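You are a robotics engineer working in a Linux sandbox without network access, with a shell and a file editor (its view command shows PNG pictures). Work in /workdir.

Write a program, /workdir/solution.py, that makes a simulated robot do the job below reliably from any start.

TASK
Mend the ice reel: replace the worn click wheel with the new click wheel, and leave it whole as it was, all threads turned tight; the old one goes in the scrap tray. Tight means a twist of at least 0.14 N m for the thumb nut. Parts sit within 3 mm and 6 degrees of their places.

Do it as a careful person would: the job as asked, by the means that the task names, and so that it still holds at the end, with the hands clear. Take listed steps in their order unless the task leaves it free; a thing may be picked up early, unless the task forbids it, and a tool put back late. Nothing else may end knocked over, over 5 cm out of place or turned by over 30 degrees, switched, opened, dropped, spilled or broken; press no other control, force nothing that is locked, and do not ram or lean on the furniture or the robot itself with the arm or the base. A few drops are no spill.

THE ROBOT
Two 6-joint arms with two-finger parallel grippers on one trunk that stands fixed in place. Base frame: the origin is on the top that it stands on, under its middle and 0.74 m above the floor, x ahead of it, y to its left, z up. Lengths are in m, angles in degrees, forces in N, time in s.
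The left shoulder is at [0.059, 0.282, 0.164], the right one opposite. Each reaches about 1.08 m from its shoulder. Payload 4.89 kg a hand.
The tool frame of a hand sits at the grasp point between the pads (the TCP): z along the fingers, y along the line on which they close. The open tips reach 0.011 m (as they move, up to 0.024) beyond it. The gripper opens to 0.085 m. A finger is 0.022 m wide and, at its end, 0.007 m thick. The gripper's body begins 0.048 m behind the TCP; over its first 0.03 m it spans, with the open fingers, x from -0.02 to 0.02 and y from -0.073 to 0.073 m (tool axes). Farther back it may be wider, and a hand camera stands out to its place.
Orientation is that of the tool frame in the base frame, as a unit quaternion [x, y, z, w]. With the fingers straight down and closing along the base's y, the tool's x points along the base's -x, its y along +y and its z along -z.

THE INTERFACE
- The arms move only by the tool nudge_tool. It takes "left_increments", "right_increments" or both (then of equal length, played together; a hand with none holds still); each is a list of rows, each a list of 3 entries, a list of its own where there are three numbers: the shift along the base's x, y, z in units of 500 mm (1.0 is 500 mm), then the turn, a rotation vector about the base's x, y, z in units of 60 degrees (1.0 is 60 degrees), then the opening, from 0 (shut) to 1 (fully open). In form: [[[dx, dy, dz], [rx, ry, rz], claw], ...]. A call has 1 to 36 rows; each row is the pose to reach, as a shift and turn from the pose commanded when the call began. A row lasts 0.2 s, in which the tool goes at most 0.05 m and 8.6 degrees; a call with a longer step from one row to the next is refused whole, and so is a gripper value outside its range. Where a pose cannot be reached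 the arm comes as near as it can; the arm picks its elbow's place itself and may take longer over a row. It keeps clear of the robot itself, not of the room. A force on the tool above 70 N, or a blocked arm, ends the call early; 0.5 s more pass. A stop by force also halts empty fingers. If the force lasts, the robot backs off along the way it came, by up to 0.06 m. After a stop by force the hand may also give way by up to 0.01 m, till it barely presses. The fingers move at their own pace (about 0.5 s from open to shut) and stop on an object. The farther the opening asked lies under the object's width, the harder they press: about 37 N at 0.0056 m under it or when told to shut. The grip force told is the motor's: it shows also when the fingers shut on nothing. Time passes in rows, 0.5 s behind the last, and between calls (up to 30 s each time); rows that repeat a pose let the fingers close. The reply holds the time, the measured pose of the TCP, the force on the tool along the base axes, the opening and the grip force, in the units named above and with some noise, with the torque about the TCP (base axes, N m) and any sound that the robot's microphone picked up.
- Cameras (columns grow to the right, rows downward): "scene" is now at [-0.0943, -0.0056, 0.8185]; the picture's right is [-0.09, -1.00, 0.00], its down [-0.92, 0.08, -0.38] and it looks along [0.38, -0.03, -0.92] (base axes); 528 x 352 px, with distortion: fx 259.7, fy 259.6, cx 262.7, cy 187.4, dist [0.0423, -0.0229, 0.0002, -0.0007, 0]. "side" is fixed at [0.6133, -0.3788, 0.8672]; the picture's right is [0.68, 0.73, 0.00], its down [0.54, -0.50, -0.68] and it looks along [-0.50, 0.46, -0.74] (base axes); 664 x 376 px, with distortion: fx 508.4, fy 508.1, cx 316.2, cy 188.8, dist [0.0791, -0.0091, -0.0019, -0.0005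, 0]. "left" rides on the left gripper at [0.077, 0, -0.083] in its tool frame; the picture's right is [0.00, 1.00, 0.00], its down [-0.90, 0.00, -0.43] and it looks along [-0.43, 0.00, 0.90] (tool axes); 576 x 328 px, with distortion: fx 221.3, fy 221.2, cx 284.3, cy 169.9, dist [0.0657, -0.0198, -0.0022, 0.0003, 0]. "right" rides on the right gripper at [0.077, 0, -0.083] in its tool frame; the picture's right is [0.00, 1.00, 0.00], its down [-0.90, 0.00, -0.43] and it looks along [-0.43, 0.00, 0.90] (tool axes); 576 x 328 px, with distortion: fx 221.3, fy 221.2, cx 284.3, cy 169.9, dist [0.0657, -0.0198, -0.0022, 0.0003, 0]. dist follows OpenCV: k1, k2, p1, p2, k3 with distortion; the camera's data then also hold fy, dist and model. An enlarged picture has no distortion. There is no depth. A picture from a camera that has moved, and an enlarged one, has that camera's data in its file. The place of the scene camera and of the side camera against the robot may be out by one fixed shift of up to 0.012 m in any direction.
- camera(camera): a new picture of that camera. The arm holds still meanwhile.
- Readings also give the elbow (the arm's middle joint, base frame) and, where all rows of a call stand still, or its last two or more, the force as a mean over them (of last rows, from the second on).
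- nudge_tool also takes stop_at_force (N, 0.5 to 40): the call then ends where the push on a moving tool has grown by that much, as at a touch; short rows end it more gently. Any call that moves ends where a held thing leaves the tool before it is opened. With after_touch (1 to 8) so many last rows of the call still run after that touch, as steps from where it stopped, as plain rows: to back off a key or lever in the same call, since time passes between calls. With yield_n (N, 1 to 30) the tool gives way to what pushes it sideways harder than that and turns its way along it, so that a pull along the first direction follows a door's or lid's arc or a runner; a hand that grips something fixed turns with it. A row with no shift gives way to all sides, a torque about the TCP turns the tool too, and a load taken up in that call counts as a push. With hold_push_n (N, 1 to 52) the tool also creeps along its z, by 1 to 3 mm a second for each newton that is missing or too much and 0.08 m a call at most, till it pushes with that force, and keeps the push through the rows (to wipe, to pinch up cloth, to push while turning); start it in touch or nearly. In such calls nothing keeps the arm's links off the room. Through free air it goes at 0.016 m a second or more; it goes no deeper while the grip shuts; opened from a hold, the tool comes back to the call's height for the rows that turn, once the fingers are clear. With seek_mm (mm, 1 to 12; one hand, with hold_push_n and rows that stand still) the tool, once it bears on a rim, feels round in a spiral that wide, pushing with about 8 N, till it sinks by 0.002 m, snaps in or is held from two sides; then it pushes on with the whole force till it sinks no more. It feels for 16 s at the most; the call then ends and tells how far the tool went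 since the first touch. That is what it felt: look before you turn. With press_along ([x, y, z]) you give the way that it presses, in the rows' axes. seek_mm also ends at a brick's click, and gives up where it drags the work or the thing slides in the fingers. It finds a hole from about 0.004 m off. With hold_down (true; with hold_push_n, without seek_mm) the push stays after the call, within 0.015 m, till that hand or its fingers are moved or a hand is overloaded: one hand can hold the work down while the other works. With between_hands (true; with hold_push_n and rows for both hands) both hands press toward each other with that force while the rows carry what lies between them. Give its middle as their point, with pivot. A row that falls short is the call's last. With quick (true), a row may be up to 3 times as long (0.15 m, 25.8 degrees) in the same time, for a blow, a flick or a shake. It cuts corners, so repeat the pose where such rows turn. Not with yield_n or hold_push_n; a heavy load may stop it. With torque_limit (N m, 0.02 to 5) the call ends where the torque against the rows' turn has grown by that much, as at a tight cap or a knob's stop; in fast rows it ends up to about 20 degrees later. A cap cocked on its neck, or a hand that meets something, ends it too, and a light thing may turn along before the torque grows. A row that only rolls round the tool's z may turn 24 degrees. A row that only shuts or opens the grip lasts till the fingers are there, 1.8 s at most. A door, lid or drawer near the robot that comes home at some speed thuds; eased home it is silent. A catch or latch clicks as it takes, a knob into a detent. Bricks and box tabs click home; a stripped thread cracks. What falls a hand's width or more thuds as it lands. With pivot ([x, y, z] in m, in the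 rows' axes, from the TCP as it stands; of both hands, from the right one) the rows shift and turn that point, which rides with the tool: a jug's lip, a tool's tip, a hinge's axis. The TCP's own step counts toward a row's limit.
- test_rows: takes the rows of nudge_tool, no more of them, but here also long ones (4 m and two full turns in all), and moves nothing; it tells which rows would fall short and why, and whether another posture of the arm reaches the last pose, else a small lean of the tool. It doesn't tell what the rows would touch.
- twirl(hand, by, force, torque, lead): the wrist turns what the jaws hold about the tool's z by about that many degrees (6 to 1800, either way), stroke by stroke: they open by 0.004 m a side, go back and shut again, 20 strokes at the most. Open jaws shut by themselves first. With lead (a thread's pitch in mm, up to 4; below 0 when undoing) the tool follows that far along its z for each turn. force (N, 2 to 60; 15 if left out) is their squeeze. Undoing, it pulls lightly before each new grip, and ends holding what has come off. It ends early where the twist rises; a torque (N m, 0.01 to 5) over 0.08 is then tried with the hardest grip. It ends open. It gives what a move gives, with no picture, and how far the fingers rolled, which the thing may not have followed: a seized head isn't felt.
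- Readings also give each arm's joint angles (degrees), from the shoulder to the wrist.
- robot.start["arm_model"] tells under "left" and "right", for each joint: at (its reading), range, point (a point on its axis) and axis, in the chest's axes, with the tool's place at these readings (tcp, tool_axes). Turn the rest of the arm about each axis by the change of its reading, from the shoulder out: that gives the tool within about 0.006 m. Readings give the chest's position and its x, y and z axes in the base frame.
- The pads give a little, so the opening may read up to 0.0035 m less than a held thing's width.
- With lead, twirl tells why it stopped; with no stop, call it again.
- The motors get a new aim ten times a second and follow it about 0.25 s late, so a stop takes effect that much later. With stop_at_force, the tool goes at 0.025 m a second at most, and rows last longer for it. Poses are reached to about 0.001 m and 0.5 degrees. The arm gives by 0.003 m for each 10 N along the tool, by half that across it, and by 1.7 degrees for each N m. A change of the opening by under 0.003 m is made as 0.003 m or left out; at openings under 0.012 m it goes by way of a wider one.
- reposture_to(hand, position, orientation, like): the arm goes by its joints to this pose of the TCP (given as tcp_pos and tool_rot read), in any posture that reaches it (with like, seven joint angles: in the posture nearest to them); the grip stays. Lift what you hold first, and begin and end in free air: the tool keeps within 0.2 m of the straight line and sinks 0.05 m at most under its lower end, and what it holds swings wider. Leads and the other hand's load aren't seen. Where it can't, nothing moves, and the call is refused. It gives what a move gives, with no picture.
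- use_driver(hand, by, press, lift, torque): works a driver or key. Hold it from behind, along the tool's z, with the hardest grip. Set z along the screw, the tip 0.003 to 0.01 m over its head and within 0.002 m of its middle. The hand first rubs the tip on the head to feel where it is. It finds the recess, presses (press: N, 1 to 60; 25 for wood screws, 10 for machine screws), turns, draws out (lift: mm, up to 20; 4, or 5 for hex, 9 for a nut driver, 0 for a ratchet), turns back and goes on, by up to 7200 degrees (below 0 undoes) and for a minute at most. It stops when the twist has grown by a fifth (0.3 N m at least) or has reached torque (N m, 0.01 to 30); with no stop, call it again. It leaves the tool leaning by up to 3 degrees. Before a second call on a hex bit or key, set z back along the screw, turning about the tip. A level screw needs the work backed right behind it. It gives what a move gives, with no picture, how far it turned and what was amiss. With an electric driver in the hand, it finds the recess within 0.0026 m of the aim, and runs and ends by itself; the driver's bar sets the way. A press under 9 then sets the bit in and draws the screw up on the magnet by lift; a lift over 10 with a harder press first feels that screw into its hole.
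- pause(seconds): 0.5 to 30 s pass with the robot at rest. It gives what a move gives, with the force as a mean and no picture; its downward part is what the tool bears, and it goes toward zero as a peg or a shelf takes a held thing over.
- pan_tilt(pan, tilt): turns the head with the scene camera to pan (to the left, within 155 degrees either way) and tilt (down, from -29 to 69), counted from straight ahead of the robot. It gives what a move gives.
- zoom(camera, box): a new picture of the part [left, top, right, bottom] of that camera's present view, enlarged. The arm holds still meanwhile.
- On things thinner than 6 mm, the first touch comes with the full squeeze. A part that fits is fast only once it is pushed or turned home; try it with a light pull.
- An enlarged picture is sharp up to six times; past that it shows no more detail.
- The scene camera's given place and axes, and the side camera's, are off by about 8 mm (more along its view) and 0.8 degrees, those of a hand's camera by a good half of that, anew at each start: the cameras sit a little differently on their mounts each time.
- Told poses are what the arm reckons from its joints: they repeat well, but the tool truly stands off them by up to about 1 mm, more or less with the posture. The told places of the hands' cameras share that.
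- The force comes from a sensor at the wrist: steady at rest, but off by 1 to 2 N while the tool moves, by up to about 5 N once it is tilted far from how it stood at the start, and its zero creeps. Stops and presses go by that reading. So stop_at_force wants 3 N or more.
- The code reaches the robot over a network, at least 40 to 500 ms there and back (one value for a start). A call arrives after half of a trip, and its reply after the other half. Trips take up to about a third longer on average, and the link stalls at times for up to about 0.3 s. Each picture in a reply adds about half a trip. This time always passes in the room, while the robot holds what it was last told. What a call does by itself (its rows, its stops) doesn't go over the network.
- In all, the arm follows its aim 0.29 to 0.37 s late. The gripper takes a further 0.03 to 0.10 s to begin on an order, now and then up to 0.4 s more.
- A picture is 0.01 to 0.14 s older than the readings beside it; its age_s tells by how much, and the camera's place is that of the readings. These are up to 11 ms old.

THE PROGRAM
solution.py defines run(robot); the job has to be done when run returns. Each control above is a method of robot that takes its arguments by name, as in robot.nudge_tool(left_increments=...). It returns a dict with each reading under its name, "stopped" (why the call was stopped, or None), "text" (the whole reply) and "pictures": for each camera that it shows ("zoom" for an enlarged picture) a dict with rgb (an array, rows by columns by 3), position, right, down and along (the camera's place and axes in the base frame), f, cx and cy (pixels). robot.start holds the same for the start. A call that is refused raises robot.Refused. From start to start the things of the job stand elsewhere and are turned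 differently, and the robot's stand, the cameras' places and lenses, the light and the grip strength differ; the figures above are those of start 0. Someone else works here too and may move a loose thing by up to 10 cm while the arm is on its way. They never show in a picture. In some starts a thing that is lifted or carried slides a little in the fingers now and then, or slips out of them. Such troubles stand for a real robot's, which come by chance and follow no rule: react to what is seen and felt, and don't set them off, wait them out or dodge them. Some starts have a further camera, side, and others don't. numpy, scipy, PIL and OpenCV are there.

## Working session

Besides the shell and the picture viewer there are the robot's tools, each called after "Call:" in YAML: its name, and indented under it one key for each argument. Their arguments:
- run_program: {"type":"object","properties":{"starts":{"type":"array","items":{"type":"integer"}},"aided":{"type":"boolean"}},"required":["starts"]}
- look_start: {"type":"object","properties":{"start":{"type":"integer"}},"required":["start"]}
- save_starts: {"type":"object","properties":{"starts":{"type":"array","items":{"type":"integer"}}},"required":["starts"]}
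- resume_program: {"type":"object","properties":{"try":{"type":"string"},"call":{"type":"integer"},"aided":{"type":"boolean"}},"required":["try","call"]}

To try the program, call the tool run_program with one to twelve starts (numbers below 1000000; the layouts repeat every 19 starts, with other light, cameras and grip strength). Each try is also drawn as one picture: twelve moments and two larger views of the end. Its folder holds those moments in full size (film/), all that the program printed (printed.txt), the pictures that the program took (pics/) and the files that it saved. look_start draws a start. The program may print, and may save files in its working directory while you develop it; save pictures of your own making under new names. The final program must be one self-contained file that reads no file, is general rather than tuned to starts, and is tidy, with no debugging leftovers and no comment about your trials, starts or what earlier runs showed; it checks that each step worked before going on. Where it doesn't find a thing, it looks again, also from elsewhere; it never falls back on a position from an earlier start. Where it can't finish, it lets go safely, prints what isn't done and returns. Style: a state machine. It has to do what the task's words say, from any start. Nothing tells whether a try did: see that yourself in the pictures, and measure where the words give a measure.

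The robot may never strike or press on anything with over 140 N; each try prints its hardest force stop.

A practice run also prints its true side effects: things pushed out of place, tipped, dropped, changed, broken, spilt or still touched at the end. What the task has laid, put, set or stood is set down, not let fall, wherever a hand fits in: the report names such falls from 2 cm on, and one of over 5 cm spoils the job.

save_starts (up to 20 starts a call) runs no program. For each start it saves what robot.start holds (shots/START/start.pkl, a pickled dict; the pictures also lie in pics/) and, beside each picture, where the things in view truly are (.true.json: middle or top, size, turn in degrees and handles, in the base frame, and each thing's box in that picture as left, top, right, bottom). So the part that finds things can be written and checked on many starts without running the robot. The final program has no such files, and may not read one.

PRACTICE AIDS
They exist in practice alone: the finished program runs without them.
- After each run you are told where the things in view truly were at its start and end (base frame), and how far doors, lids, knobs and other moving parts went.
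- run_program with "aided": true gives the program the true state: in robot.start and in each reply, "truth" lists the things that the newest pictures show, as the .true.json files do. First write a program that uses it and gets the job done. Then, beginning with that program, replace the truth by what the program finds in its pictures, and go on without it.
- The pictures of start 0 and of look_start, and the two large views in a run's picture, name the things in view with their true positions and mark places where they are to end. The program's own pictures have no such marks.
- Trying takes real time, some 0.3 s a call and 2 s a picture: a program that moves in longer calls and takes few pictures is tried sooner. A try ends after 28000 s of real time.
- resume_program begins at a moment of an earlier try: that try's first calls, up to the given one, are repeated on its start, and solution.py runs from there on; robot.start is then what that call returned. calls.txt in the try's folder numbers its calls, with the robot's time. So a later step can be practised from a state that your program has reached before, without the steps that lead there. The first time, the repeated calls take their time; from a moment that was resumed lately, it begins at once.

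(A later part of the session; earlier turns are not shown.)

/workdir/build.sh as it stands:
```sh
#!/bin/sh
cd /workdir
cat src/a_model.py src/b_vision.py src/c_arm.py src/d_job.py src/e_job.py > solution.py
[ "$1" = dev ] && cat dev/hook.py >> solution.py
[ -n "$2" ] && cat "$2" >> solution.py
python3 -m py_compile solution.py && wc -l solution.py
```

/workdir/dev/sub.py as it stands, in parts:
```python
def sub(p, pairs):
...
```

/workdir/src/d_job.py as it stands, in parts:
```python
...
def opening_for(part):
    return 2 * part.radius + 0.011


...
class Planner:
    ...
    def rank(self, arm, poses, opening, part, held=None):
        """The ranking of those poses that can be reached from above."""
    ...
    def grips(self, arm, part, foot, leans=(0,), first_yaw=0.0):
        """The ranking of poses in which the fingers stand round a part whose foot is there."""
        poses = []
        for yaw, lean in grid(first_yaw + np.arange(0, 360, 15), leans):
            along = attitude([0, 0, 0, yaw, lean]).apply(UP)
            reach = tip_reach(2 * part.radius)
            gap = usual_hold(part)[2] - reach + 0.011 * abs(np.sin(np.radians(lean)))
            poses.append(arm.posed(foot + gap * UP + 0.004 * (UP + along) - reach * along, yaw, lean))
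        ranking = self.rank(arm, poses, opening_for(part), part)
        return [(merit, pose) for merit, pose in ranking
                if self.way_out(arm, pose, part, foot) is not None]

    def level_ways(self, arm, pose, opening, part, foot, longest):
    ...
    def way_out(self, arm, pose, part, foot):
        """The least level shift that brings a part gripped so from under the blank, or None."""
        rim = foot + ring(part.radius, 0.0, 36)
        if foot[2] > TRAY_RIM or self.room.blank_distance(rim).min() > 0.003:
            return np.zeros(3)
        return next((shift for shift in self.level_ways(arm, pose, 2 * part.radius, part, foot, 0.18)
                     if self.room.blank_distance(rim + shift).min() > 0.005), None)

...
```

```bash
cd /workdir && cat src/e_job.py
```

```text
# ------------------------------------------------------------------------------------------------
# The job
# ------------------------------------------------------------------------------------------------

LOOKOUTS = ((0.30, -0.12, 0), (0.28, -0.12, 180), (0.34, -0.33, 0), (0.28, 0.14, 180),
            (0.30, 0.14, 0), (0.33, -0.33, 180), (0.24, -0.15, 90), (0.26, 0.05, -90))
LEANS = (0, 10, -10, 18, -18, 26, -26)
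GOOD_MATCH = 0.25
MOST_TILT = 3.5             # of a part that goes on the spindle
MOST_SPIN = 4.0             # of the spool, against how it was found
LEAST_SLIDE = 0.002         # in the fingers, that a picture tells for sure
SEAT_SLACK = 0.0045         # of a part's height on the spindle, as a picture tells it
NUT_SEAT_SLACK = 0.0025
AIM_TWIST = 0.21            # N m
TWIST_DOUBT = 0.03          # N m
TRIES = 20                  # for each step


class State(enum.Enum):
    NEXT_STEP = enum.auto()
    SURVEY = enum.auto()
    CALIBRATE = enum.auto()
    LOCATE = enum.auto()
    UNSCREW = enum.auto()
    GRASP = enum.auto()
    DRAG = enum.auto()
    LIFT = enum.auto()
    SET_ASIDE = enum.auto()
    SCRAP = enum.auto()
    FIT = enum.auto()
    START_THREAD = enum.auto()
    TIGHTEN = enum.auto()
    INSPECT = enum.auto()
    RECOVER = enum.auto()
    GIVE_UP = enum.auto()
    DONE = enum.auto()


class Job:
    """The state machine. Each state is the method of its name, which gives the next state."""

    def __init__(self, robot):
        self.robot = robot
        readings = dict(robot.start)
        self.arms = [Arm(robot, readings, side) for side in ("right", "left")]
        self.arm = None                     # the one at work
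        self.parts = self.nut, self.collar, self.spool, self.worn, self.new = make_parts()
        self.room = Room(self.parts)
        self.planner = Planner(self.arms, self.room)
        self.steps = [(self.nut, Place.TABLE), (self.collar, Place.TABLE),
                      (self.spool, Place.TABLE), (self.worn, Place.TRAY),
                      (self.new, Place.SPINDLE), (self.spool, Place.SPINDLE),
                      (self.collar, Place.SPINDLE), (self.nut, Place.SPINDLE)]
        self.part, self.goal = self.steps[0]
        self.held = None                    # the held part's foot, in the tool frame
        self.grip_yaw = 0.0                 # the hand's yaw when it took that part
        self.twist = np.inf                 # what the nut was last tightened with
        self.tries = 0

    def run(self):
        state = State.NEXT_STEP
        while state is not State.DONE:
            try:
                state = getattr(self, state.name.lower())()
            except (Trouble, self.robot.Refused) as trouble:
                print(f"{state.name.lower()}: {trouble}")
                self.tries += 1
                if state is State.GIVE_UP:
                    return
                state = State.RECOVER if self.tries < TRIES + 4 else State.GIVE_UP

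    # Getting about

    def travel(self, pose):
        waypoints = self.planner.route(self.arm, pose)
        if waypoints is None:
            raise Trouble("there is no clear way")
        self.arm.move(*waypoints)

    def approach(self, ranking, above):
        """Goes so far above the best ranked pose that the arm really reaches, and gives it."""
        for _, pose in ranking[:30]:
            waypoints = self.planner.route(self.arm, at_height(pose, pose[2] + above), [pose])
            if waypoints is not None:
                self.arm.move(*waypoints)
                return pose
        raise Trouble("the place is out of reach")

    def employ(self, arm):
        """Makes this the arm at work, and swings the other one out of the way."""
        if arm is not self.arm:
            self.arm = None
            for other in self.arms:
                if other is not arm:
                    other.swing(-PARKED_AZIMUTH, PARKED_REACH, HIGH)
            arm.swing(30.0, PARKED_REACH, HIGH)
            self.arm = arm

    def on_axis(self, z):
        return np.array([*self.arm.axis[:2], z])

    def grips(self, arm):
        """The ranking of grips on the part at hand, where it is now."""
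        part = self.part
        if part.place is Place.SPINDLE:
            return self.planner.grips(arm, part, np.array([*arm.axis[:2], part.foot[2]]))
        return self.planner.grips(arm, part, part.foot, LEANS)

    def seat_yaws(self, first_yaw=0.0):
        """The yaws at which the hand has room with the part at hand on its seat."""
        seat = self.on_axis(self.part.seat)
        ranking = self.planner.grips(self.arm, self.part, seat, first_yaw=first_yaw)
        return np.array([pose[3] for _, pose in ranking])

    def best_arm(self):
        """The arm best placed for this step, or None. The one at work is favoured at first."""
        merits = {}
        for arm in self.arms:
            rankings = [self.grips(arm)]
            if rankings[0]:
                if self.goal is Place.TRAY:
                    rankings.append(self.planner.tray_poses(arm, self.part, usual_hold(self.part)))
                favour = (arm is self.arm) * (0.012 if self.tries < 8 else -0.03)
                merits[arm] = favour + min(r[0][0] if r else -0.1 for r in rankings)
        return max(merits, key=merits.get, default=None)

    # Finding

    def look_round(self):
        """The whole view, without the held part and the pictures on the leaflet."""
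        view = self.arm.look()
        if self.room.leaflet is not None:
            view.hide(placed(leaflet_face([-1.03, 1.03], [-0.02, 1.02]), self.room.leaflet)[0])
        if self.held is not None:
            load = drum(self.held, self.part.radius + 0.002, -self.part.height)
            view.hide(self.arm.from_tool(load))
        return view

    def lookouts(self, near=None):
        """Goes to one high place after the other, beginning over the place given."""
        places = [(x, y, z, yaw) for z in (HIGH, 0.24) for x, y, yaw in LOOKOUTS]
        if near is not None:
            places[:0] = [(*near[:2], 0.26, self.arm.azimuth(near) + turn) for turn in (0, 120, -120)]
        for *point, yaw in places:
            waypoints = self.planner.route(self.arm, self.arm.posed(np.array(point), yaw))
            if waypoints is not None:
                self.arm.move(*waypoints)
                yield

    def close_up(self, part, foot, within):
        return self.arm.look(foot + part.height * UP, part.radius + within + 0.006)

    def sight(self, part, near, within):
        """Looks closely for a loose part so far round a place, and notes where it lies."""
        near = at_height(near, TRAY_FLOOR if self.room.in_tray(near) else 0.0)
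        view = self.close_up(part, near, within)
        poses = area(near[0] + spread(within, 2), near[1] + spread(within, 2), 0.0015)
        fits = [fit_part(view, part, foot, level(0.006))
                for foot in [near, *spot_discs(view, part, near[2], poses, 2)]]
        fits = [fit for fit in fits if fit.match > GOOD_MATCH and has_tone(view, part, fit.foot)]
        if not fits:
            return False
        fit = max(fits, key=lambda fit: fit.match)
        part.foot, part.place = fit.foot, Place.TRAY if self.room.in_tray(fit.foot) else Place.TABLE
        if part is self.spool:
            self.note_knob(fit)
        return True

    def note_knob(self, fit):
        knob = knob_heading(fit.view, fit.foot)
        if knob is not None:
            self.spool.spin = knob

    def scan(self, part, view):
        """Looks for a loose part in a whole view."""
        spots = area(TABLE_X, TABLE_Y, 0.003)
        spots = spots[self.room.distance(spots + 0.02 * UP, part, under_blank=True) > 0]
        return any(self.sight(part, foot, 0.006) for foot in spot_discs(view, part, 0.0, spots, 5))

    def on_spindle(self, part):
        """Looks, from straight above, whether a part is on the spindle, and notes how high."""
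        low, high = part.seat - 0.002, SPINDLE_TOP + 0.002
        middle = self.on_axis((low + high) / 2)
        view = self.close_up(part, middle, (high - low) / 3 + 0.004)
        fit = fit_part(view, part, middle, slides((high - low) / 2 * UP) + level(0.0004))
        if fit.match < GOOD_MATCH or not has_tone(view, part, fit.foot):
            return False
        seated = fit.foot[2] - part.seat < (NUT_SEAT_SLACK if part is self.nut else SEAT_SLACK)
        part.foot, part.place = self.on_axis(part.seat if seated else fit.foot[2]), Place.SPINDLE
        if part is self.spool:
            self.note_knob(fit)
        return True

    def holding(self):
        return self.held is not None and self.arm.width > 2 * self.part.radius - 0.006

    def check_hold(self):
        """Measures how the part sits in the fingers. Gives that fit, or None if it is not level."""
        arm, part = self.arm, self.part
        if not self.holding():
            raise Trouble(f"the {part.name} is not in the fingers")
        foot = arm.from_tool(self.held)
        view = self.close_up(part, foot, 0.01)
        x, y, z = arm.rotation.as_matrix().T
        fit = fit_part(view, part, foot, slides(0.01 * x, 0.0005 * y, 0.013 * z) + turns(20 * y))
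        if fit.match < GOOD_MATCH or fit.tilt > MOST_TILT:
            return None
        if np.linalg.norm(fit.foot - foot) > LEAST_SLIDE:
            self.held = arm.to_tool(fit.foot)
        return fit

    # Handling

    def let_go(self):
        """Opens the fingers round the held part, and rises to where it can be seen."""
        arm, part = self.arm, self.part
        part.foot, part.place, self.held = arm.from_tool(self.held), Place.UNKNOWN, None
        part.spin += arm.pose[3] - self.grip_yaw
        arm.set_opening(opening_for(part))
        arm.rise(arm.pose[2] + HOVER)

    def put_down(self, pose, floor):
        """Lowers the held part until it stands, lets go, and looks whether it lies there."""
        arm, part = self.arm, self.part
        touched = arm.feel(pose[2] + 0.004, 0.025) or arm.feel(pose[2] - 0.015, 0.005)
        if not touched or not self.holding():
            raise Trouble(f"the {part.name} was not felt to stand")
        early = arm.tcp[2] - pose[2]
        if early > 0.03 or (early > 0.007 and self.check_hold()
                            and arm.from_tool(self.held)[2] > floor + 0.007):
            self.room.bumps.append(arm.tcp)
            raise Trouble(f"something is in the way of the {part.name}")
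        self.let_go()
        if not self.sight(part, part.foot, 0.02):
            raise Trouble(f"the {part.name} is not where it was put")
        self.room.bumps.clear()

    def over_spindle(self, yaw):
        """Brings the held part just over the spindle, and measures how it is held."""
        self.travel(holding_at(self.arm, self.held, self.on_axis(SPINDLE_TOP + 0.018), yaw))
        return self.check_hold()

    def enter(self, yaw):
        """Lowers the held part's bore onto the end of the spindle; tells whether it slid on."""
        arm = self.arm
        pose = holding_at(arm, self.held, self.on_axis(SPINDLE_TOP), yaw)
        arm.move(at_height(pose, pose[2] + 0.005), speed=0.05)
        arm.settle()
        return not arm.feel(pose[2] - 0.01, 0.005, force=6.0 if self.part is self.nut else 10.0)

    def round_nut(self, turn=0.0):
        """The pose in which the fingers stand round the nut on the spindle."""
        foot = self.on_axis(self.nut.foot[2])
        return holding_at(self.arm, usual_hold(self.nut), foot, self.arm.azimuth(foot) + turn)

    def reach_for_nut(self):
        """Looks how high the nut is on the spindle, and lowers the open fingers round it."""
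        arm, nut = self.arm, self.nut
        arm.set_opening(opening_for(nut))
        self.travel(at_height(self.round_nut(), TRAVEL + 0.01))
        if not self.on_spindle(nut):
            nut.place = Place.UNKNOWN
            raise Trouble("the thumb nut does not show on the spindle")
        if arm.feel(self.round_nut()[2], 0.025):
            raise Trouble("the fingers met something on their way to the thumb nut")

    def twirl_nut(self, by, **limits):
        """Turns the nut by strokes, and keeps track of its height."""
        nut, way = self.nut, np.sign(by)
        self.arm.move(self.round_nut())
        reply = self.arm.twirl(by=by, lead=float(way * THREAD_PITCH_MM), force=25, **limits)
        descent = way * abs(reply["fingers rolled"]) / 360 * THREAD_PITCH_MM / 1000
        nut.foot[2] = np.clip(nut.foot[2] - descent, nut.seat, THREAD_START)
        return reply["stopped"]

    def is_done(self, part, goal):
        if part.place is not goal or (part.fell and goal is not Place.TABLE and self.tries < 6):
            return False
        if goal is Place.SPINDLE and part is self.nut:
            return self.twist >= TIGHT + TWIST_DOUBT
        if goal is Place.SPINDLE and part is self.spool and self.tries < 3:
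            return part.foot[2] == part.seat and abs(wrap(part.spin - part.home_spin)) < MOST_SPIN
        return goal is not Place.SPINDLE or part.foot[2] == part.seat

    # States

    def next_step(self):
        """Ticks off what is done, and chooses how to go on."""
        while self.steps and self.is_done(*self.steps[0]):
            self.steps.pop(0)
            self.tries = 0
        self.tries += 1
        if self.tries > TRIES:
            return State.GIVE_UP
        if self.arm is None:
            self.employ(self.arms[0])
        if self.room.rod is not None and any(arm.axis is None for arm in self.arms):
            return State.CALIBRATE
        if self.room.rod is None or self.room.tray is None or self.new.foot is None:
            return State.SURVEY
        if not self.steps:
            return State.INSPECT
        self.part, self.goal = self.steps[0]
        if self.part.place is Place.UNKNOWN:
            return State.LOCATE
        if self.part is self.nut and self.part.place is Place.SPINDLE:
            return State.TIGHTEN if self.goal is Place.SPINDLE else State.UNSCREW
        return State.GRASP

    def survey(self):
        """Finds the leaflet and the rod; with a calibrated camera, the tray and new wheel too."""
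        room, calibrated = self.room, self.arm.axis is not None
        leaflet = rod = None
        for _ in self.lookouts():
            if leaflet is None:
                leaflet = find_leaflet(self.arm.look())
                room.leaflet = room.leaflet if leaflet is None else leaflet
            view = self.look_round()
            rod = find_rod(view) if rod is None else rod
            if calibrated and room.tray is None:
                room.tray = find_tray(view)
            if calibrated and self.new.foot is None:
                self.scan(self.new, view)
            if rod is None or room.leaflet is None:
                continue
            if not calibrated:
                room.rod, self.spool.spin = rod, rod[2]
                for part in (self.nut, self.collar, self.spool, self.worn):
                    part.foot, part.place = at_height(rod, part.seat), Place.SPINDLE
                return State.NEXT_STEP
            if room.tray is not None and self.new.foot is not None:
                room.rod[2] = rod[2]
                return State.NEXT_STEP
        self.tries += TRIES // 3
        raise Trouble("not all of the reel, its leaflet, the new wheel and the tray were found")

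    def calibrate(self):
        """Sights the spool from all sides: that gives how a camera sits, and the spindle."""
        self.employ(next(arm for arm in self.arms if arm.axis is None))
        arm, spool = self.arm, self.spool
        sightings = []
        for turn, aside, z in ((-135, 0.06, 0.21), (-135, 0, 0.135), (-45, 0, 0.135), (45, 0, 0.135),
                               (135, 0, 0.135), (135, -0.06, 0.21), (45, 0, 0.25)):
            yaw = arm.azimuth(spool.foot) + turn
            pose = arm.posed(at_height(spool.foot + aside * heading(yaw + 90), z), yaw)
            if self.planner.clearance(arm, pose, FULL_OPENING) <= 0:
                continue
            if sightings:
                arm.move(pose)
            else:
                self.travel(pose)
            view = self.close_up(spool, spool.foot, 0.022)
            right, down, along = view.axes
            fit = fit_part(view, spool, spool.foot, slides(0.024 * right, 0.024 * down, 0.03 * along))
            if fit.match > GOOD_MATCH:
                sightings.append((view.picture, view.axes @ (fit.foot - view.position)))
        if len(sightings) < 5:
            raise Trouble("the spool was not seen from enough sides")
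        mount, axis, misfit = solve_mount(sightings, spool.foot)
        if misfit > 0.0004:
            raise Trouble("the sightings of the spool do not agree")
        arm.mount, arm.axis = mount, axis
        self.room.rod[:2] = axis[:2]
        for part in (self.nut, self.collar, spool, self.worn):
            part.foot[:2] = axis[:2]
        return State.NEXT_STEP

    def locate(self):
        """Looks for a part whose place is not known: on the spindle, then all over the table."""
        arm, part = self.arm, self.part
        arm.set_opening(FULL_OPENING)
        self.travel(arm.posed(self.on_axis(TRAVEL + 0.01), arm.azimuth(arm.axis) + 40 * self.tries))
        if self.on_spindle(part):
            return State.NEXT_STEP
        for _ in self.lookouts(part.foot):
            if self.scan(part, self.look_round()):
                return State.NEXT_STEP
        self.tries += TRIES // 3
        raise Trouble(f"the {part.name} was not found")

    def unscrew(self):
        """Twirls the thumb nut off its thread."""
        self.reach_for_nut()
        self.twist = 0.0
        for _ in range(8):
            self.twirl_nut(-600)
            if self.arm.opening == 0:
                self.held, self.nut.place, self.nut.fell = usual_hold(self.nut), Place.HAND, False
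                return State.LIFT
        raise Trouble("the thumb nut does not come off")

    def grasp(self):
        """Sights the part from just above, and takes it by its rim."""
        arm, part = self.best_arm(), self.part
        if arm is None:
            return State.DRAG
        self.employ(arm)
        ranking = self.grips(arm)
        if part in (self.spool, self.collar) and self.goal is Place.SPINDLE:
            yaws = self.seat_yaws() + part.spin - part.home_spin
            ranking.sort(key=lambda entry: not any(abs(wrap(yaws - entry[1][3])) < 8))
        arm.set_opening(opening_for(part))
        pose = self.approach(ranking, HOVER)

        place = part.place
        before = self.on_axis(part.foot[2]) if place is Place.SPINDLE else part.foot
        if not (self.on_spindle(part) if place is Place.SPINDLE else self.sight(part, before, 0.025)):
            part.place = Place.UNKNOWN
            return State.NEXT_STEP
        if np.linalg.norm(part.foot - before) > 0.006:
            return State.NEXT_STEP
        if part.home_spin is None:
            part.home_spin = part.spin
        pose[:3] += part.foot - before

        arm.move(at_height(pose, pose[2] + part.height + KNOB.height), speed=0.1)
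        part.place = Place.UNKNOWN
        if arm.feel(pose[2], 0.02) and arm.tcp[2] > pose[2] + 0.002:
            raise Trouble(f"the fingers met something on their way to the {part.name}")
        held = arm.to_tool(part.foot) * [1, 0, 1]
        if abs(arm.set_opening(0.0) - 2 * part.radius) > 0.004:
            raise Trouble(f"the fingers did not shut on the {part.name}")
        self.held, self.grip_yaw, part.place, part.fell = held, pose[3], Place.HAND, False
        return State.LIFT

    def drag(self):
        """Where there is no room for a grip, presses on the part and draws it into the open."""
        part = self.part
        for arm in sorted(self.arms, key=lambda arm: arm is not self.arm):
            plan = self.planner.drag(arm, part) if part.place is Place.TABLE else None
            if plan is not None:
                break
        else:
            part.place = Place.UNKNOWN
            self.tries += TRIES // 4
            raise Trouble(f"the fingers can't get at the {part.name}")
        pose, shift = plan
        self.employ(arm)
        arm.set_opening(0.0)
        self.approach([(0.0, pose)], 0.03)
        part.place = Place.UNKNOWN
        if arm.feel(pose[2] - 0.005, 0.01) and arm.tcp[2] < pose[2] + 0.004:
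            arm.play(arm.steps([shifted(arm.pose, shift)], 0.004, 8.0), hold_push_n=6)
            part.foot = part.foot + shift
        arm.take_stock()
        arm.rise(TRAVEL)
        return State.NEXT_STEP

    def lift(self):
        """Draws the held part off the spindle or lifts it from the table."""
        arm, part = self.arm, self.part
        if np.linalg.norm((part.foot - arm.axis)[:2]) < 0.005:
            if arm.feel(SPINDLE_TOP + 0.004 + self.held[2], 0.02, force=30.0):
                raise Trouble(f"the {part.name} does not come off the spindle")
        else:
            shift = self.planner.way_out(arm, arm.pose, part, part.foot)
            if shift is not None and shift.any():
                arm.rise(arm.pose[2] + 0.002)
                arm.move(shifted(arm.pose, shift), speed=0.03)
            low = arm.pose[2]
            if arm.feel(low + 0.04, 0.025, force=8.0) and self.holding():
                arm.feel(low - 0.005, 0.01)
                self.let_go()
                raise Trouble(f"the {part.name} is caught under something")
        if not self.holding():
            raise Trouble(f"the {part.name} did not come along")
        if self.goal is Place.TRAY:
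            return State.SCRAP
        if self.goal is Place.TABLE or abs(arm.pose[4]) > 5:
            return State.SET_ASIDE
        return State.START_THREAD if part is self.nut else State.FIT

    def set_aside(self):
        """Stands the held part on a free spot of the table."""
        lean = min(LEANS, key=lambda lean: abs(lean - self.arm.pose[4]))
        ranking = self.planner.free_poses(self.arm, self.part, self.held, lean)
        self.put_down(self.approach(ranking, 0.04), 0.0)
        return State.NEXT_STEP

    def scrap(self):
        """Lays the worn wheel in the tray, after a look at where the tray stands now."""
        room = self.room
        for _ in range(4):
            pose = self.approach(self.planner.tray_poses(self.arm, self.part, self.held), 0.13)
            tray = find_tray(self.look_round())
            if tray is None:
                room.tray = None
                raise Trouble("the tray is not where it was")
            change, room.tray = tray - room.tray, tray
            if np.linalg.norm(change[:2]) < 0.005 and abs(wrap(change[2], 180)) < 6:
                self.arm.move(at_height(pose, pose[2] + 0.045))
                self.put_down(pose, TRAY_FLOOR)
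                return State.NEXT_STEP
        raise Trouble("the tray was not seen twice in one place")

    def fit(self):
        """Slides the held part down the spindle to its seat, turned as it was."""
        arm, part, room = self.arm, self.part, self.room
        wanted = room.rod[2] if part.toothed else self.grip_yaw + part.home_spin - part.spin
        yaws = self.seat_yaws(wanted)
        if not len(yaws):
            raise Trouble("the hand has no room at the spindle")
        yaw = min(yaws, key=lambda yaw: round(abs(wrap(yaw - wanted, 180 if part.toothed else 360))))
        fit = self.over_spindle(yaw)
        if fit is None:
            return State.SET_ASIDE
        if part.toothed:
            yaw += wrap(room.rod[2] + GAP_AT_PAWL - fit.spin, TOOTH_PITCH)

        if not self.enter(yaw):
            arm.wriggle(8, 4)
        seat = part.seat + self.held[2]
        for _ in range(3):
            if arm.pose[2] > seat + 0.003:
                arm.feel(seat + 0.003, 0.015, force=8.0)
            arm.feel(seat - 0.005, 0.005, force=6.0)
            if arm.tcp[2] < seat + 0.004:
                break
            arm.wriggle(10, 2)
        else:
            raise Trouble(f"the {part.name} sticks on the spindle")
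        self.let_go()
        arm.rise(TRAVEL)
        if not self.on_spindle(part):
            raise Trouble(f"the {part.name} does not show on the spindle")
        return State.NEXT_STEP

    def start_thread(self):
        """Sets the nut on the spindle, gives it half a turn, and tries it with a light pull."""
        arm, nut = self.arm, self.nut
        yaw = arm.azimuth(arm.axis) + 90
        for attempt in range(3):
            if self.over_spindle(yaw) is None:
                return State.SET_ASIDE
            self.enter(yaw)
            if attempt:
                arm.wriggle(6, 3)
            foot = arm.from_tool(self.held)
            arm.play([holding_at(arm, self.held, foot, yaw - turn) for turn in range(8, 181, 8)],
                     hold_push_n=5, torque_limit=0.12)
            arm.take_stock()
            if arm.feel(arm.pose[2] + 0.005, 0.004):
                break
        else:
            raise Trouble("the thumb nut does not take its thread")
        self.let_go()
        nut.foot, nut.place = self.on_axis(THREAD_START), Place.SPINDLE
        return State.TIGHTEN

    def tighten(self):
        """Runs the nut down, then turns it on in small steps while measuring the twist."""
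        arm, nut = self.arm, self.nut
        self.reach_for_nut()
        if not any(self.twirl_nut(720, torque=0.18) for _ in range(5)):
            return State.UNSCREW
        arm.move(self.round_nut(40))
        arm.settle()
        arm.play([arm.pose] * 6)
        slack = arm.read("torque")[2]
        arm.set_opening(0.0)
        twist = most = 0.0
        for _ in range(30):
            arm.play([arm.pose - [0, 0, 0, 0.7 if twist > 0.1 else 1.5, 0]] * 5)
            twist = arm.read("torque")[2] - slack
            most = max(most, twist)
            if most >= AIM_TWIST:
                break
        arm.set_opening(opening_for(nut))
        arm.rise(TRAVEL + 0.01)
        if not self.on_spindle(nut):
            raise Trouble("the thumb nut does not show on the spindle")
        if nut.foot[2] != nut.seat and most >= TIGHT:
            print("The thumb nut binds before its seat, and comes off again.")
            return State.UNSCREW
        self.twist = most
        return State.NEXT_STEP

    def inspect(self):
        """Looks whether the worn wheel still lies in the tray, and takes the hand away."""
        room, worn = self.room, self.worn
        self.arm.set_opening(FULL_OPENING)
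        for _ in self.lookouts(room.tray):
            view = self.look_round()
            tray = find_tray(view)
            if tray is not None:
                room.tray = tray
                if self.sight(worn, worn.foot, 0.02) or self.scan(worn, view):
                    break
        else:
            worn.place = Place.UNKNOWN
        if worn.place is not Place.TRAY:
            self.steps.append((worn, Place.TRAY))
            return State.NEXT_STEP
        self.arm.swing(10.0, PARKED_REACH, HIGH)
        print(f"The reel is mended, and its thumb nut is tight with {self.twist:.2f} N m.")
        return State.DONE

    def recover(self):
        """After trouble: gets clear, and sets aside what the hand still holds."""
        arm = self.arm
        if arm is None:
            return State.NEXT_STEP
        arm.take_stock()
        if self.holding():
            arm.feel(max(arm.pose[2], TRAVEL), 0.02, force=25.0)
            if self.holding() and arm.from_tool(self.held)[2] > SPINDLE_TOP:
                return State.SET_ASIDE
        if self.held is not None:
            self.part.fell = not self.holding()
            self.let_go()
        elif arm.opening < opening_for(self.part):
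            arm.set_opening(opening_for(self.part))
        arm.rise(TRAVEL, speed=0.05)
        return State.NEXT_STEP

    def give_up(self):
        """Tells what is not done, sets down what the hand holds, and takes the hand away."""
        wording = {Place.TABLE: "taken off the reel", Place.TRAY: "put in the scrap tray",
                   Place.SPINDLE: "fitted to the reel"}
        for part, goal in self.steps:
            print(f"Not done: the {part.name} is not {wording[goal]}.")
        if self.twist < TIGHT + TWIST_DOUBT:
            print("Not done: the thumb nut is not tight.")
        if self.arm is not None:
            self.arm.take_stock()
            if self.holding():
                self.arm.feel(0.015, 0.025)
                self.let_go()
            self.arm.rise(0.25)
        return State.DONE


def run(robot):
    Job(robot).run()
```

```bash
cd /workdir && cat dev/sub.py dev/ov.sh dev/chaos.py dev/hook.py dev/t10.py dev/off.py
```

```text
def sub(p, pairs):
    s=open(p).read()
    for a,b in pairs:
        if isinstance(a,tuple):
            i=s.index(a[0]); k=s.index(a[1],i); s=s[:i]+b+s[k:]
        else:
            assert s.count(a)==1,(a,s.count(a)); s=s.replace(a,b)
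    open(p,'w').write(s)
#!/bin/bash
# overview of deviations from the plain sequence
for d in /workdir/runs/$1_*; do echo "--- $(basename $d) $(grep -c seek_mm $d/dev.txt) seeks; $(grep -E '^== end' $d/dev.txt)"; 
grep -E "^(==|[a-zA-Z_]+)" $d/dev.txt | grep -v "== end" | sed -E 's/^== [0-9.]+ //; s/ real [0-9]+//; s/ \[left\]//; s/ \[right\]/(R)/; s/ (thumb|drag|click)//g; s/ wheel//; s/ \(stopped.*\)//' | tr '\n' ';' | sed -E 's/survey nut\(R\);calibrate nut\(R\);calibrate nut\(R\);survey nut;/S /; s/unscrew nut;lift nut;set_aside nut;/N /; s/grasp collar;lift collar;set_aside collar;/C /; s/grasp spool;lift spool;set_aside spool;/P /; s/grasp worn;lift worn;scrap worn;/W /; s/grasp new;lift new;fit new;/w /; s/grasp spool;lift spool;fit spool;/p /; s/grasp collar;lift collar;fit collar;/c /; s/grasp nut;lift nut;start_thread nut;tighten nut;/n /; s/inspect ;The reel is mended, and its nut is tight with/OK/' | cut -c1-${2:-700}; echo; done
# practice only: let the held part fall somewhere on its way
_ji = Job.__init__
def _init(self, robot):
    _ji(self, robot); _S['job'] = self
    _S['rng'] = np.random.default_rng(int(robot.start['pictures']['scene']['rgb'].sum()) % 2**31); _S['drops'] = 0
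Job.__init__ = _init
_mv = Arm.move
def _move(self, *waypoints, speed=0.2):
    job, rng = _S['job'], _S['rng']
    poses = self.steps(waypoints, speed * ROW_TIME, 8.0)
    if job.held is not None and len(waypoints) >= 3 and len(poses) > 4 and _S['drops'] < CHAOS_MAX and rng.random() < CHAOS_P and job.holding():
        k = int(rng.integers(1, min(len(poses), 18) - 1)); poses = poses[:k + 2]
        rows = self.rows(poses); key = list(rows)[0]
        for r in rows[key][k:]: r[2] = min(1.0, (self.width + 0.02) / FULL_OPENING)
        self.call('nudge_tool', **rows); self.take_stock(); self.set_opening(0.0)
        _S['drops'] += 1
        self.look()
        print(f'CHAOS {job.part.name} from {poses[k][:3]} rod-local {local(poses[k][:3], job.room.rod)[:2]} true {_true(job.part.name)}')
        raise Trouble('dropped')
    return _mv(self, *waypoints, speed=speed)
Arm.move = _move
CHAOS_MAX, CHAOS_P = 5, 0.45

# ---- development logging only ----
import pickle as _pk, time as _tm, traceback as _tb
_LOG = []
_F = open('dev.txt', 'w'); _print = print; _MSG = []
def print(*a, **k):
    _print(*a, file=_F, flush=True)
    t = ' '.join(map(str, a))
    if not t.startswith((' ', '==')) and t not in _MSG and len(_MSG) < 8: _MSG.append(t); _print(t[:110])
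_S = {'n': 0, 'truth': None, 'clock': 0, 'job': None}
np.set_printoptions(precision=4, suppress=True, linewidth=200)
_NAMES = {'thumb nut':'thumb nut','drag collar':'drag collar','spool':'reel spool','worn click wheel':'worn click wheel','new click wheel':'new click wheel'}
def _true(name):
    for t in _S['truth'] or []:
        if t['name'] == _NAMES.get(name, name) and ('centre' in t or name == 'scrap tray'):
            return (t.get('centre', t.get('top')), t['yaw'], t.get('tilt'))
class _Spy:
    def __init__(s, r): s._r = r; s.start = r.start; s.Refused = r.Refused
    def __getattr__(s, name):
        f = getattr(s._r, name)
        def g(**k):
            r = f(**k)
            if 'truth' in r and r['pictures']: _S['truth'] = r['truth']
            if 'clock' in r: _S['clock'] = r['clock']
            if 'left_tcp_pos' in r:
                _S['prev'] = _S.get('last'); _S['last'] = {k_: v for k_, v in r.items() if k_.startswith(('left_', 'right_'))}
            for p in r['pictures'].values():
                _S['n'] += 1; p['n'] = _S['n']
                _LOG.append(dict(fn='pic', n=p['n'], side=k.get('camera'), told={a: p[a] for a in ('position', 'right', 'down', 'along')}, last=_S['last'], prev=_S['prev'], truth=_S['truth'], state=_S.get('state')))
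            extra = ' | '.join(l for l in r['text'].split('\n') if not l.startswith(('left_','right_','chest','head','clock','left joints','right joints')))
            side = 'left' if 'left_increments' in k or k.get('hand') == 'left' else 'right'
            opts = {a: b for a, b in k.items() if not a.endswith('increments')}
            if name == 'test_rows':
                if 'short' in extra: print('      test_rows', extra[:150])
            elif name not in ('camera', 'zoom', 'pause'):
                if extra or opts or _S.get('verbose'):
                    print(f"      {_S['clock']} {name} {opts} p {r[side+'_tcp_pos']} F {r[side+'_ft_force']} Tz {r[side+'_torque'][2]} w {r[side+'_grip_width']} :", extra.replace('the force on the tool changed by as much as was asked; the commanded pose now lies on the row\'s line, as far along as the tool got', 'touch')[:260])
            return r
        return g
def _wrapfn(name, show):
    f = globals()[name]
    def g(view, *a, **k):
        r = f(view, *a, **k)
        a2 = [x.name if isinstance(x, Part) else (x if np.size(x) < 40 else None) for x in a]
        rr = (r.foot, r.axis, r.spin, r.match) if isinstance(r, Fit) else r
        part = next((x for x in a if isinstance(x, Part)), None)
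        _LOG.append(dict(fn=name, n=view.picture.get('n'), pos=view.position, axes=view.axes, a=a2, k=k, r=rr, truth=_S['truth'], state=_S.get('state')))
        if show: print(f"    {name} #{view.picture.get('n')}", show(r, part))
        return r
    globals()[name] = g
_wrapfn('fit_part', lambda r, p: f"{p.name} mid {r.foot+r.axis*p.height/2} tilt {r.tilt:.1f} spin {r.spin:.1f} m {r.match:.2f} true {_true(p.name)}")
_wrapfn('has_tone', lambda r, p: f"{p.name} {r}")
_wrapfn('spot_discs', None)
_wrapfn('find_tray', lambda r, p: f"{r} true {_true('scrap tray')}")
_wrapfn('find_leaflet', lambda r, p: f"{r} true {_true('reel leaflet')}")
_wrapfn('find_rod', lambda r, p: r)
_wrapfn('knob_heading', lambda r, p: f"{r} true {_true('spool')}")
_sm = solve_mount
def solve_mount(*a):
    r = _sm(*a); print('    mount', r[0], 'axis', r[1], f'misfit {r[2]*1000:.2f}'); return r
def _wrapstate(name):
    f = getattr(Job, name)
    def g(self):
        _S['state'] = name; _S['verbose'] = name == 'tighten'
        if name != 'next_step': print(f"== {_S['clock']} {name} {self.steps[0][0].name if self.steps else ''} [{self.arm.side if self.arm else ''}] real {_tm.time()-_S['t0']:.0f}")
        return f(self)
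    setattr(Job, name, g)
for _s in State:
    if _s is not State.DONE: _wrapstate(_s.name.lower())
_ap = Job.approach
def _approach(self, ranked, above):
    r = _ap(self, ranked, above); print('    approach', self.arm.side, r, 'of', len(ranked), f'merit {ranked[0][0]:.4f}'); return r
Job.approach = _approach
_ch = Job.check_hold
def _check(self, *a, **k):
    before = self.held.copy(); r = _ch(self, *a, **k); _LOG.append(dict(fn='hold', part=self.part.name, before=before, after=self.held.copy(), tcp=self.arm.tcp, rot=self.arm.rotation.as_quat(), axis=self.arm.axis, true=_true(self.part.name), fits=[e['r'] for e in _LOG if e['fn']=='fit_part'][-1:])); print('    hold mm', np.round(before*1000,1), '->', np.round(self.held*1000,1), 'w', self.arm.read('grip_width')); return r
Job.check_hold = _check
_ml = Arm.look
def _look(self, *a, **k):
    v = _ml(self, *a, **k); _LOG.append(dict(fn='view', n=v.picture['n'], pos=v.position, axes=v.axes, mount=self.mount.copy(), hidden=np.packbits(v.hidden))); return v
Arm.look = _look
def run(robot):
    _S['t0'] = _tm.time(); _S['truth'] = robot.start.get('truth')
    try:
        Job(_Spy(robot)).run()
    finally:
        print('== end real', round(_tm.time()-_S['t0']), 'pictures', _S['n'])
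        _pk.dump(_LOG, open('log.pkl', 'wb'))
exec(open('/workdir/dev/t8.py').read().split("if __name__")[0])
for n,name,f in ((3,'new',(0.303,-0.132)),(4,'nut',(0.277,0.033)),(17,'collar',(0.356,-0.081)),(11,'collar',(0.106,0.043)),(3,'new',(0.312,-0.246)),(3,'new',(0.33,-0.18)),(3,'collar',(0.33,-0.18)),(3,'nut',(0.325,-0.2))):
    j=mk(n); p=getattr(j,name); p.foot,p.place=np.array([*f,0.]),Place.TABLE
    t=time.time(); g=[j.planner.grips(x,p,p.foot,LEANS) for x in j.arms]; t1=time.time()-t
    print(n,name,[len(x) for x in g],round(t1,1),[(x[0][1][3:],j.planner.way_out(a,x[0][1],p,p.foot)) for x,a in zip(g,j.arms) if x][:1], j.planner.drag(j.arms[1],p), round(time.time()-t-t1,1))
# offline planner with a stub robot
import pickle, numpy as np, sys
src=''.join(open(f'/workdir/src/{f}.py').read() for f in ('a_model','b_vision','c_arm','d_job','e_job'))
exec(src)
np.set_printoptions(precision=4, suppress=True, linewidth=200)
class Stub:
    class Refused(Exception): pass
    def __init__(s,n): s.start=pickle.load(open(f'/workdir/shots/{n}/start.pkl','rb'))
    def test_rows(s,**k): return {'text':''}
def setup(n, rod, leaflet, tray, new):
    j=Job(Stub(n)); r=j.room; r.rod=np.array(rod,float); r.leaflet=np.array(leaflet,float); r.tray=np.array(tray,float)
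    for p in j.parts[:4]: p.foot,p.place=at_height(r.rod,p.seat),Place.SPINDLE
    j.new.foot,j.new.place=np.array([*new,0.]),Place.TABLE
    for a in j.arms: a.axis=at_height(r.rod,0.052)
    j.arm=j.arms[1]
    return j
def put(arm,pose,width):
    arm.pose=np.array(pose,float); arm.aim=attitude(arm.pose); arm.readings[arm.side+'_grip_width']=width
```

```bash
cd /workdir && python3 - <<'E'
import sys; sys.path.insert(0,'dev')
from sub import sub
sub('src/d_job.py',[("""        ranking = self.rank(arm, poses, opening_for(part), part)
        return [(merit, pose) for merit, pose in ranking
                if self.way_out(arm, pose, part, foot) is not None]
""","""        ranking = self.rank(arm, poses, opening_for(part), part)
        return [(merit, pose) for merit, pose in ranking[:30]
                if self.way_out(arm, pose, part, foot) is not None]
""")])
E
time python3 dev/t10.py; ./build.sh dev
```

```text
3 new [0, 0] 0.9 [] (array([ 0.303 , -0.132 ,  0.0341,  0.    ,  0.    ]), array([-0.0476, -0.0275,  0.    ])) 0.3
4 nut [0, 0] 0.9 [] (array([0.2873, 0.033 , 0.0401, 0.    , 0.    ]), array([0.0275, 0.0476, 0.    ])) 0.3
17 collar [0, 0] 0.9 [] (array([ 0.356 , -0.081 ,  0.0351, -0.    ,  0.    ]), array([ 0.0476, -0.0275,  0.    ])) 0.3
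11 collar [0, 0] 1.3 [] None 0.3
3 new [30, 30] 7.7 [(array([30.,  0.]), array([-0.01,  0.  ,  0.  ]))] (array([ 0.312 , -0.246 ,  0.0341,  0.    ,  0.    ]), array([-0.055,  0.   ,  0.   ])) 0.7
3 new [23, 24] 17.5 [(array([75.,  0.]), array([ 0.   , -0.095,  0.   ]))] None 1.3
3 collar [26, 27] 11.2 [(array([90.,  0.]), array([ 0.  , -0.09,  0.  ]))] None 0.7
3 nut [21, 22] 11.1 [(array([90.,  0.]), array([ 0.  , -0.07,  0.  ]))] (array([  0.3177,  -0.1927,   0.0401, -90.    ,   0.    ]), array([-0.0476,  0.0275,  0.    ])) 2.2
1731 solution.py
real	0m58.357s
user	0m54.282s
sys	0m0.135s
```

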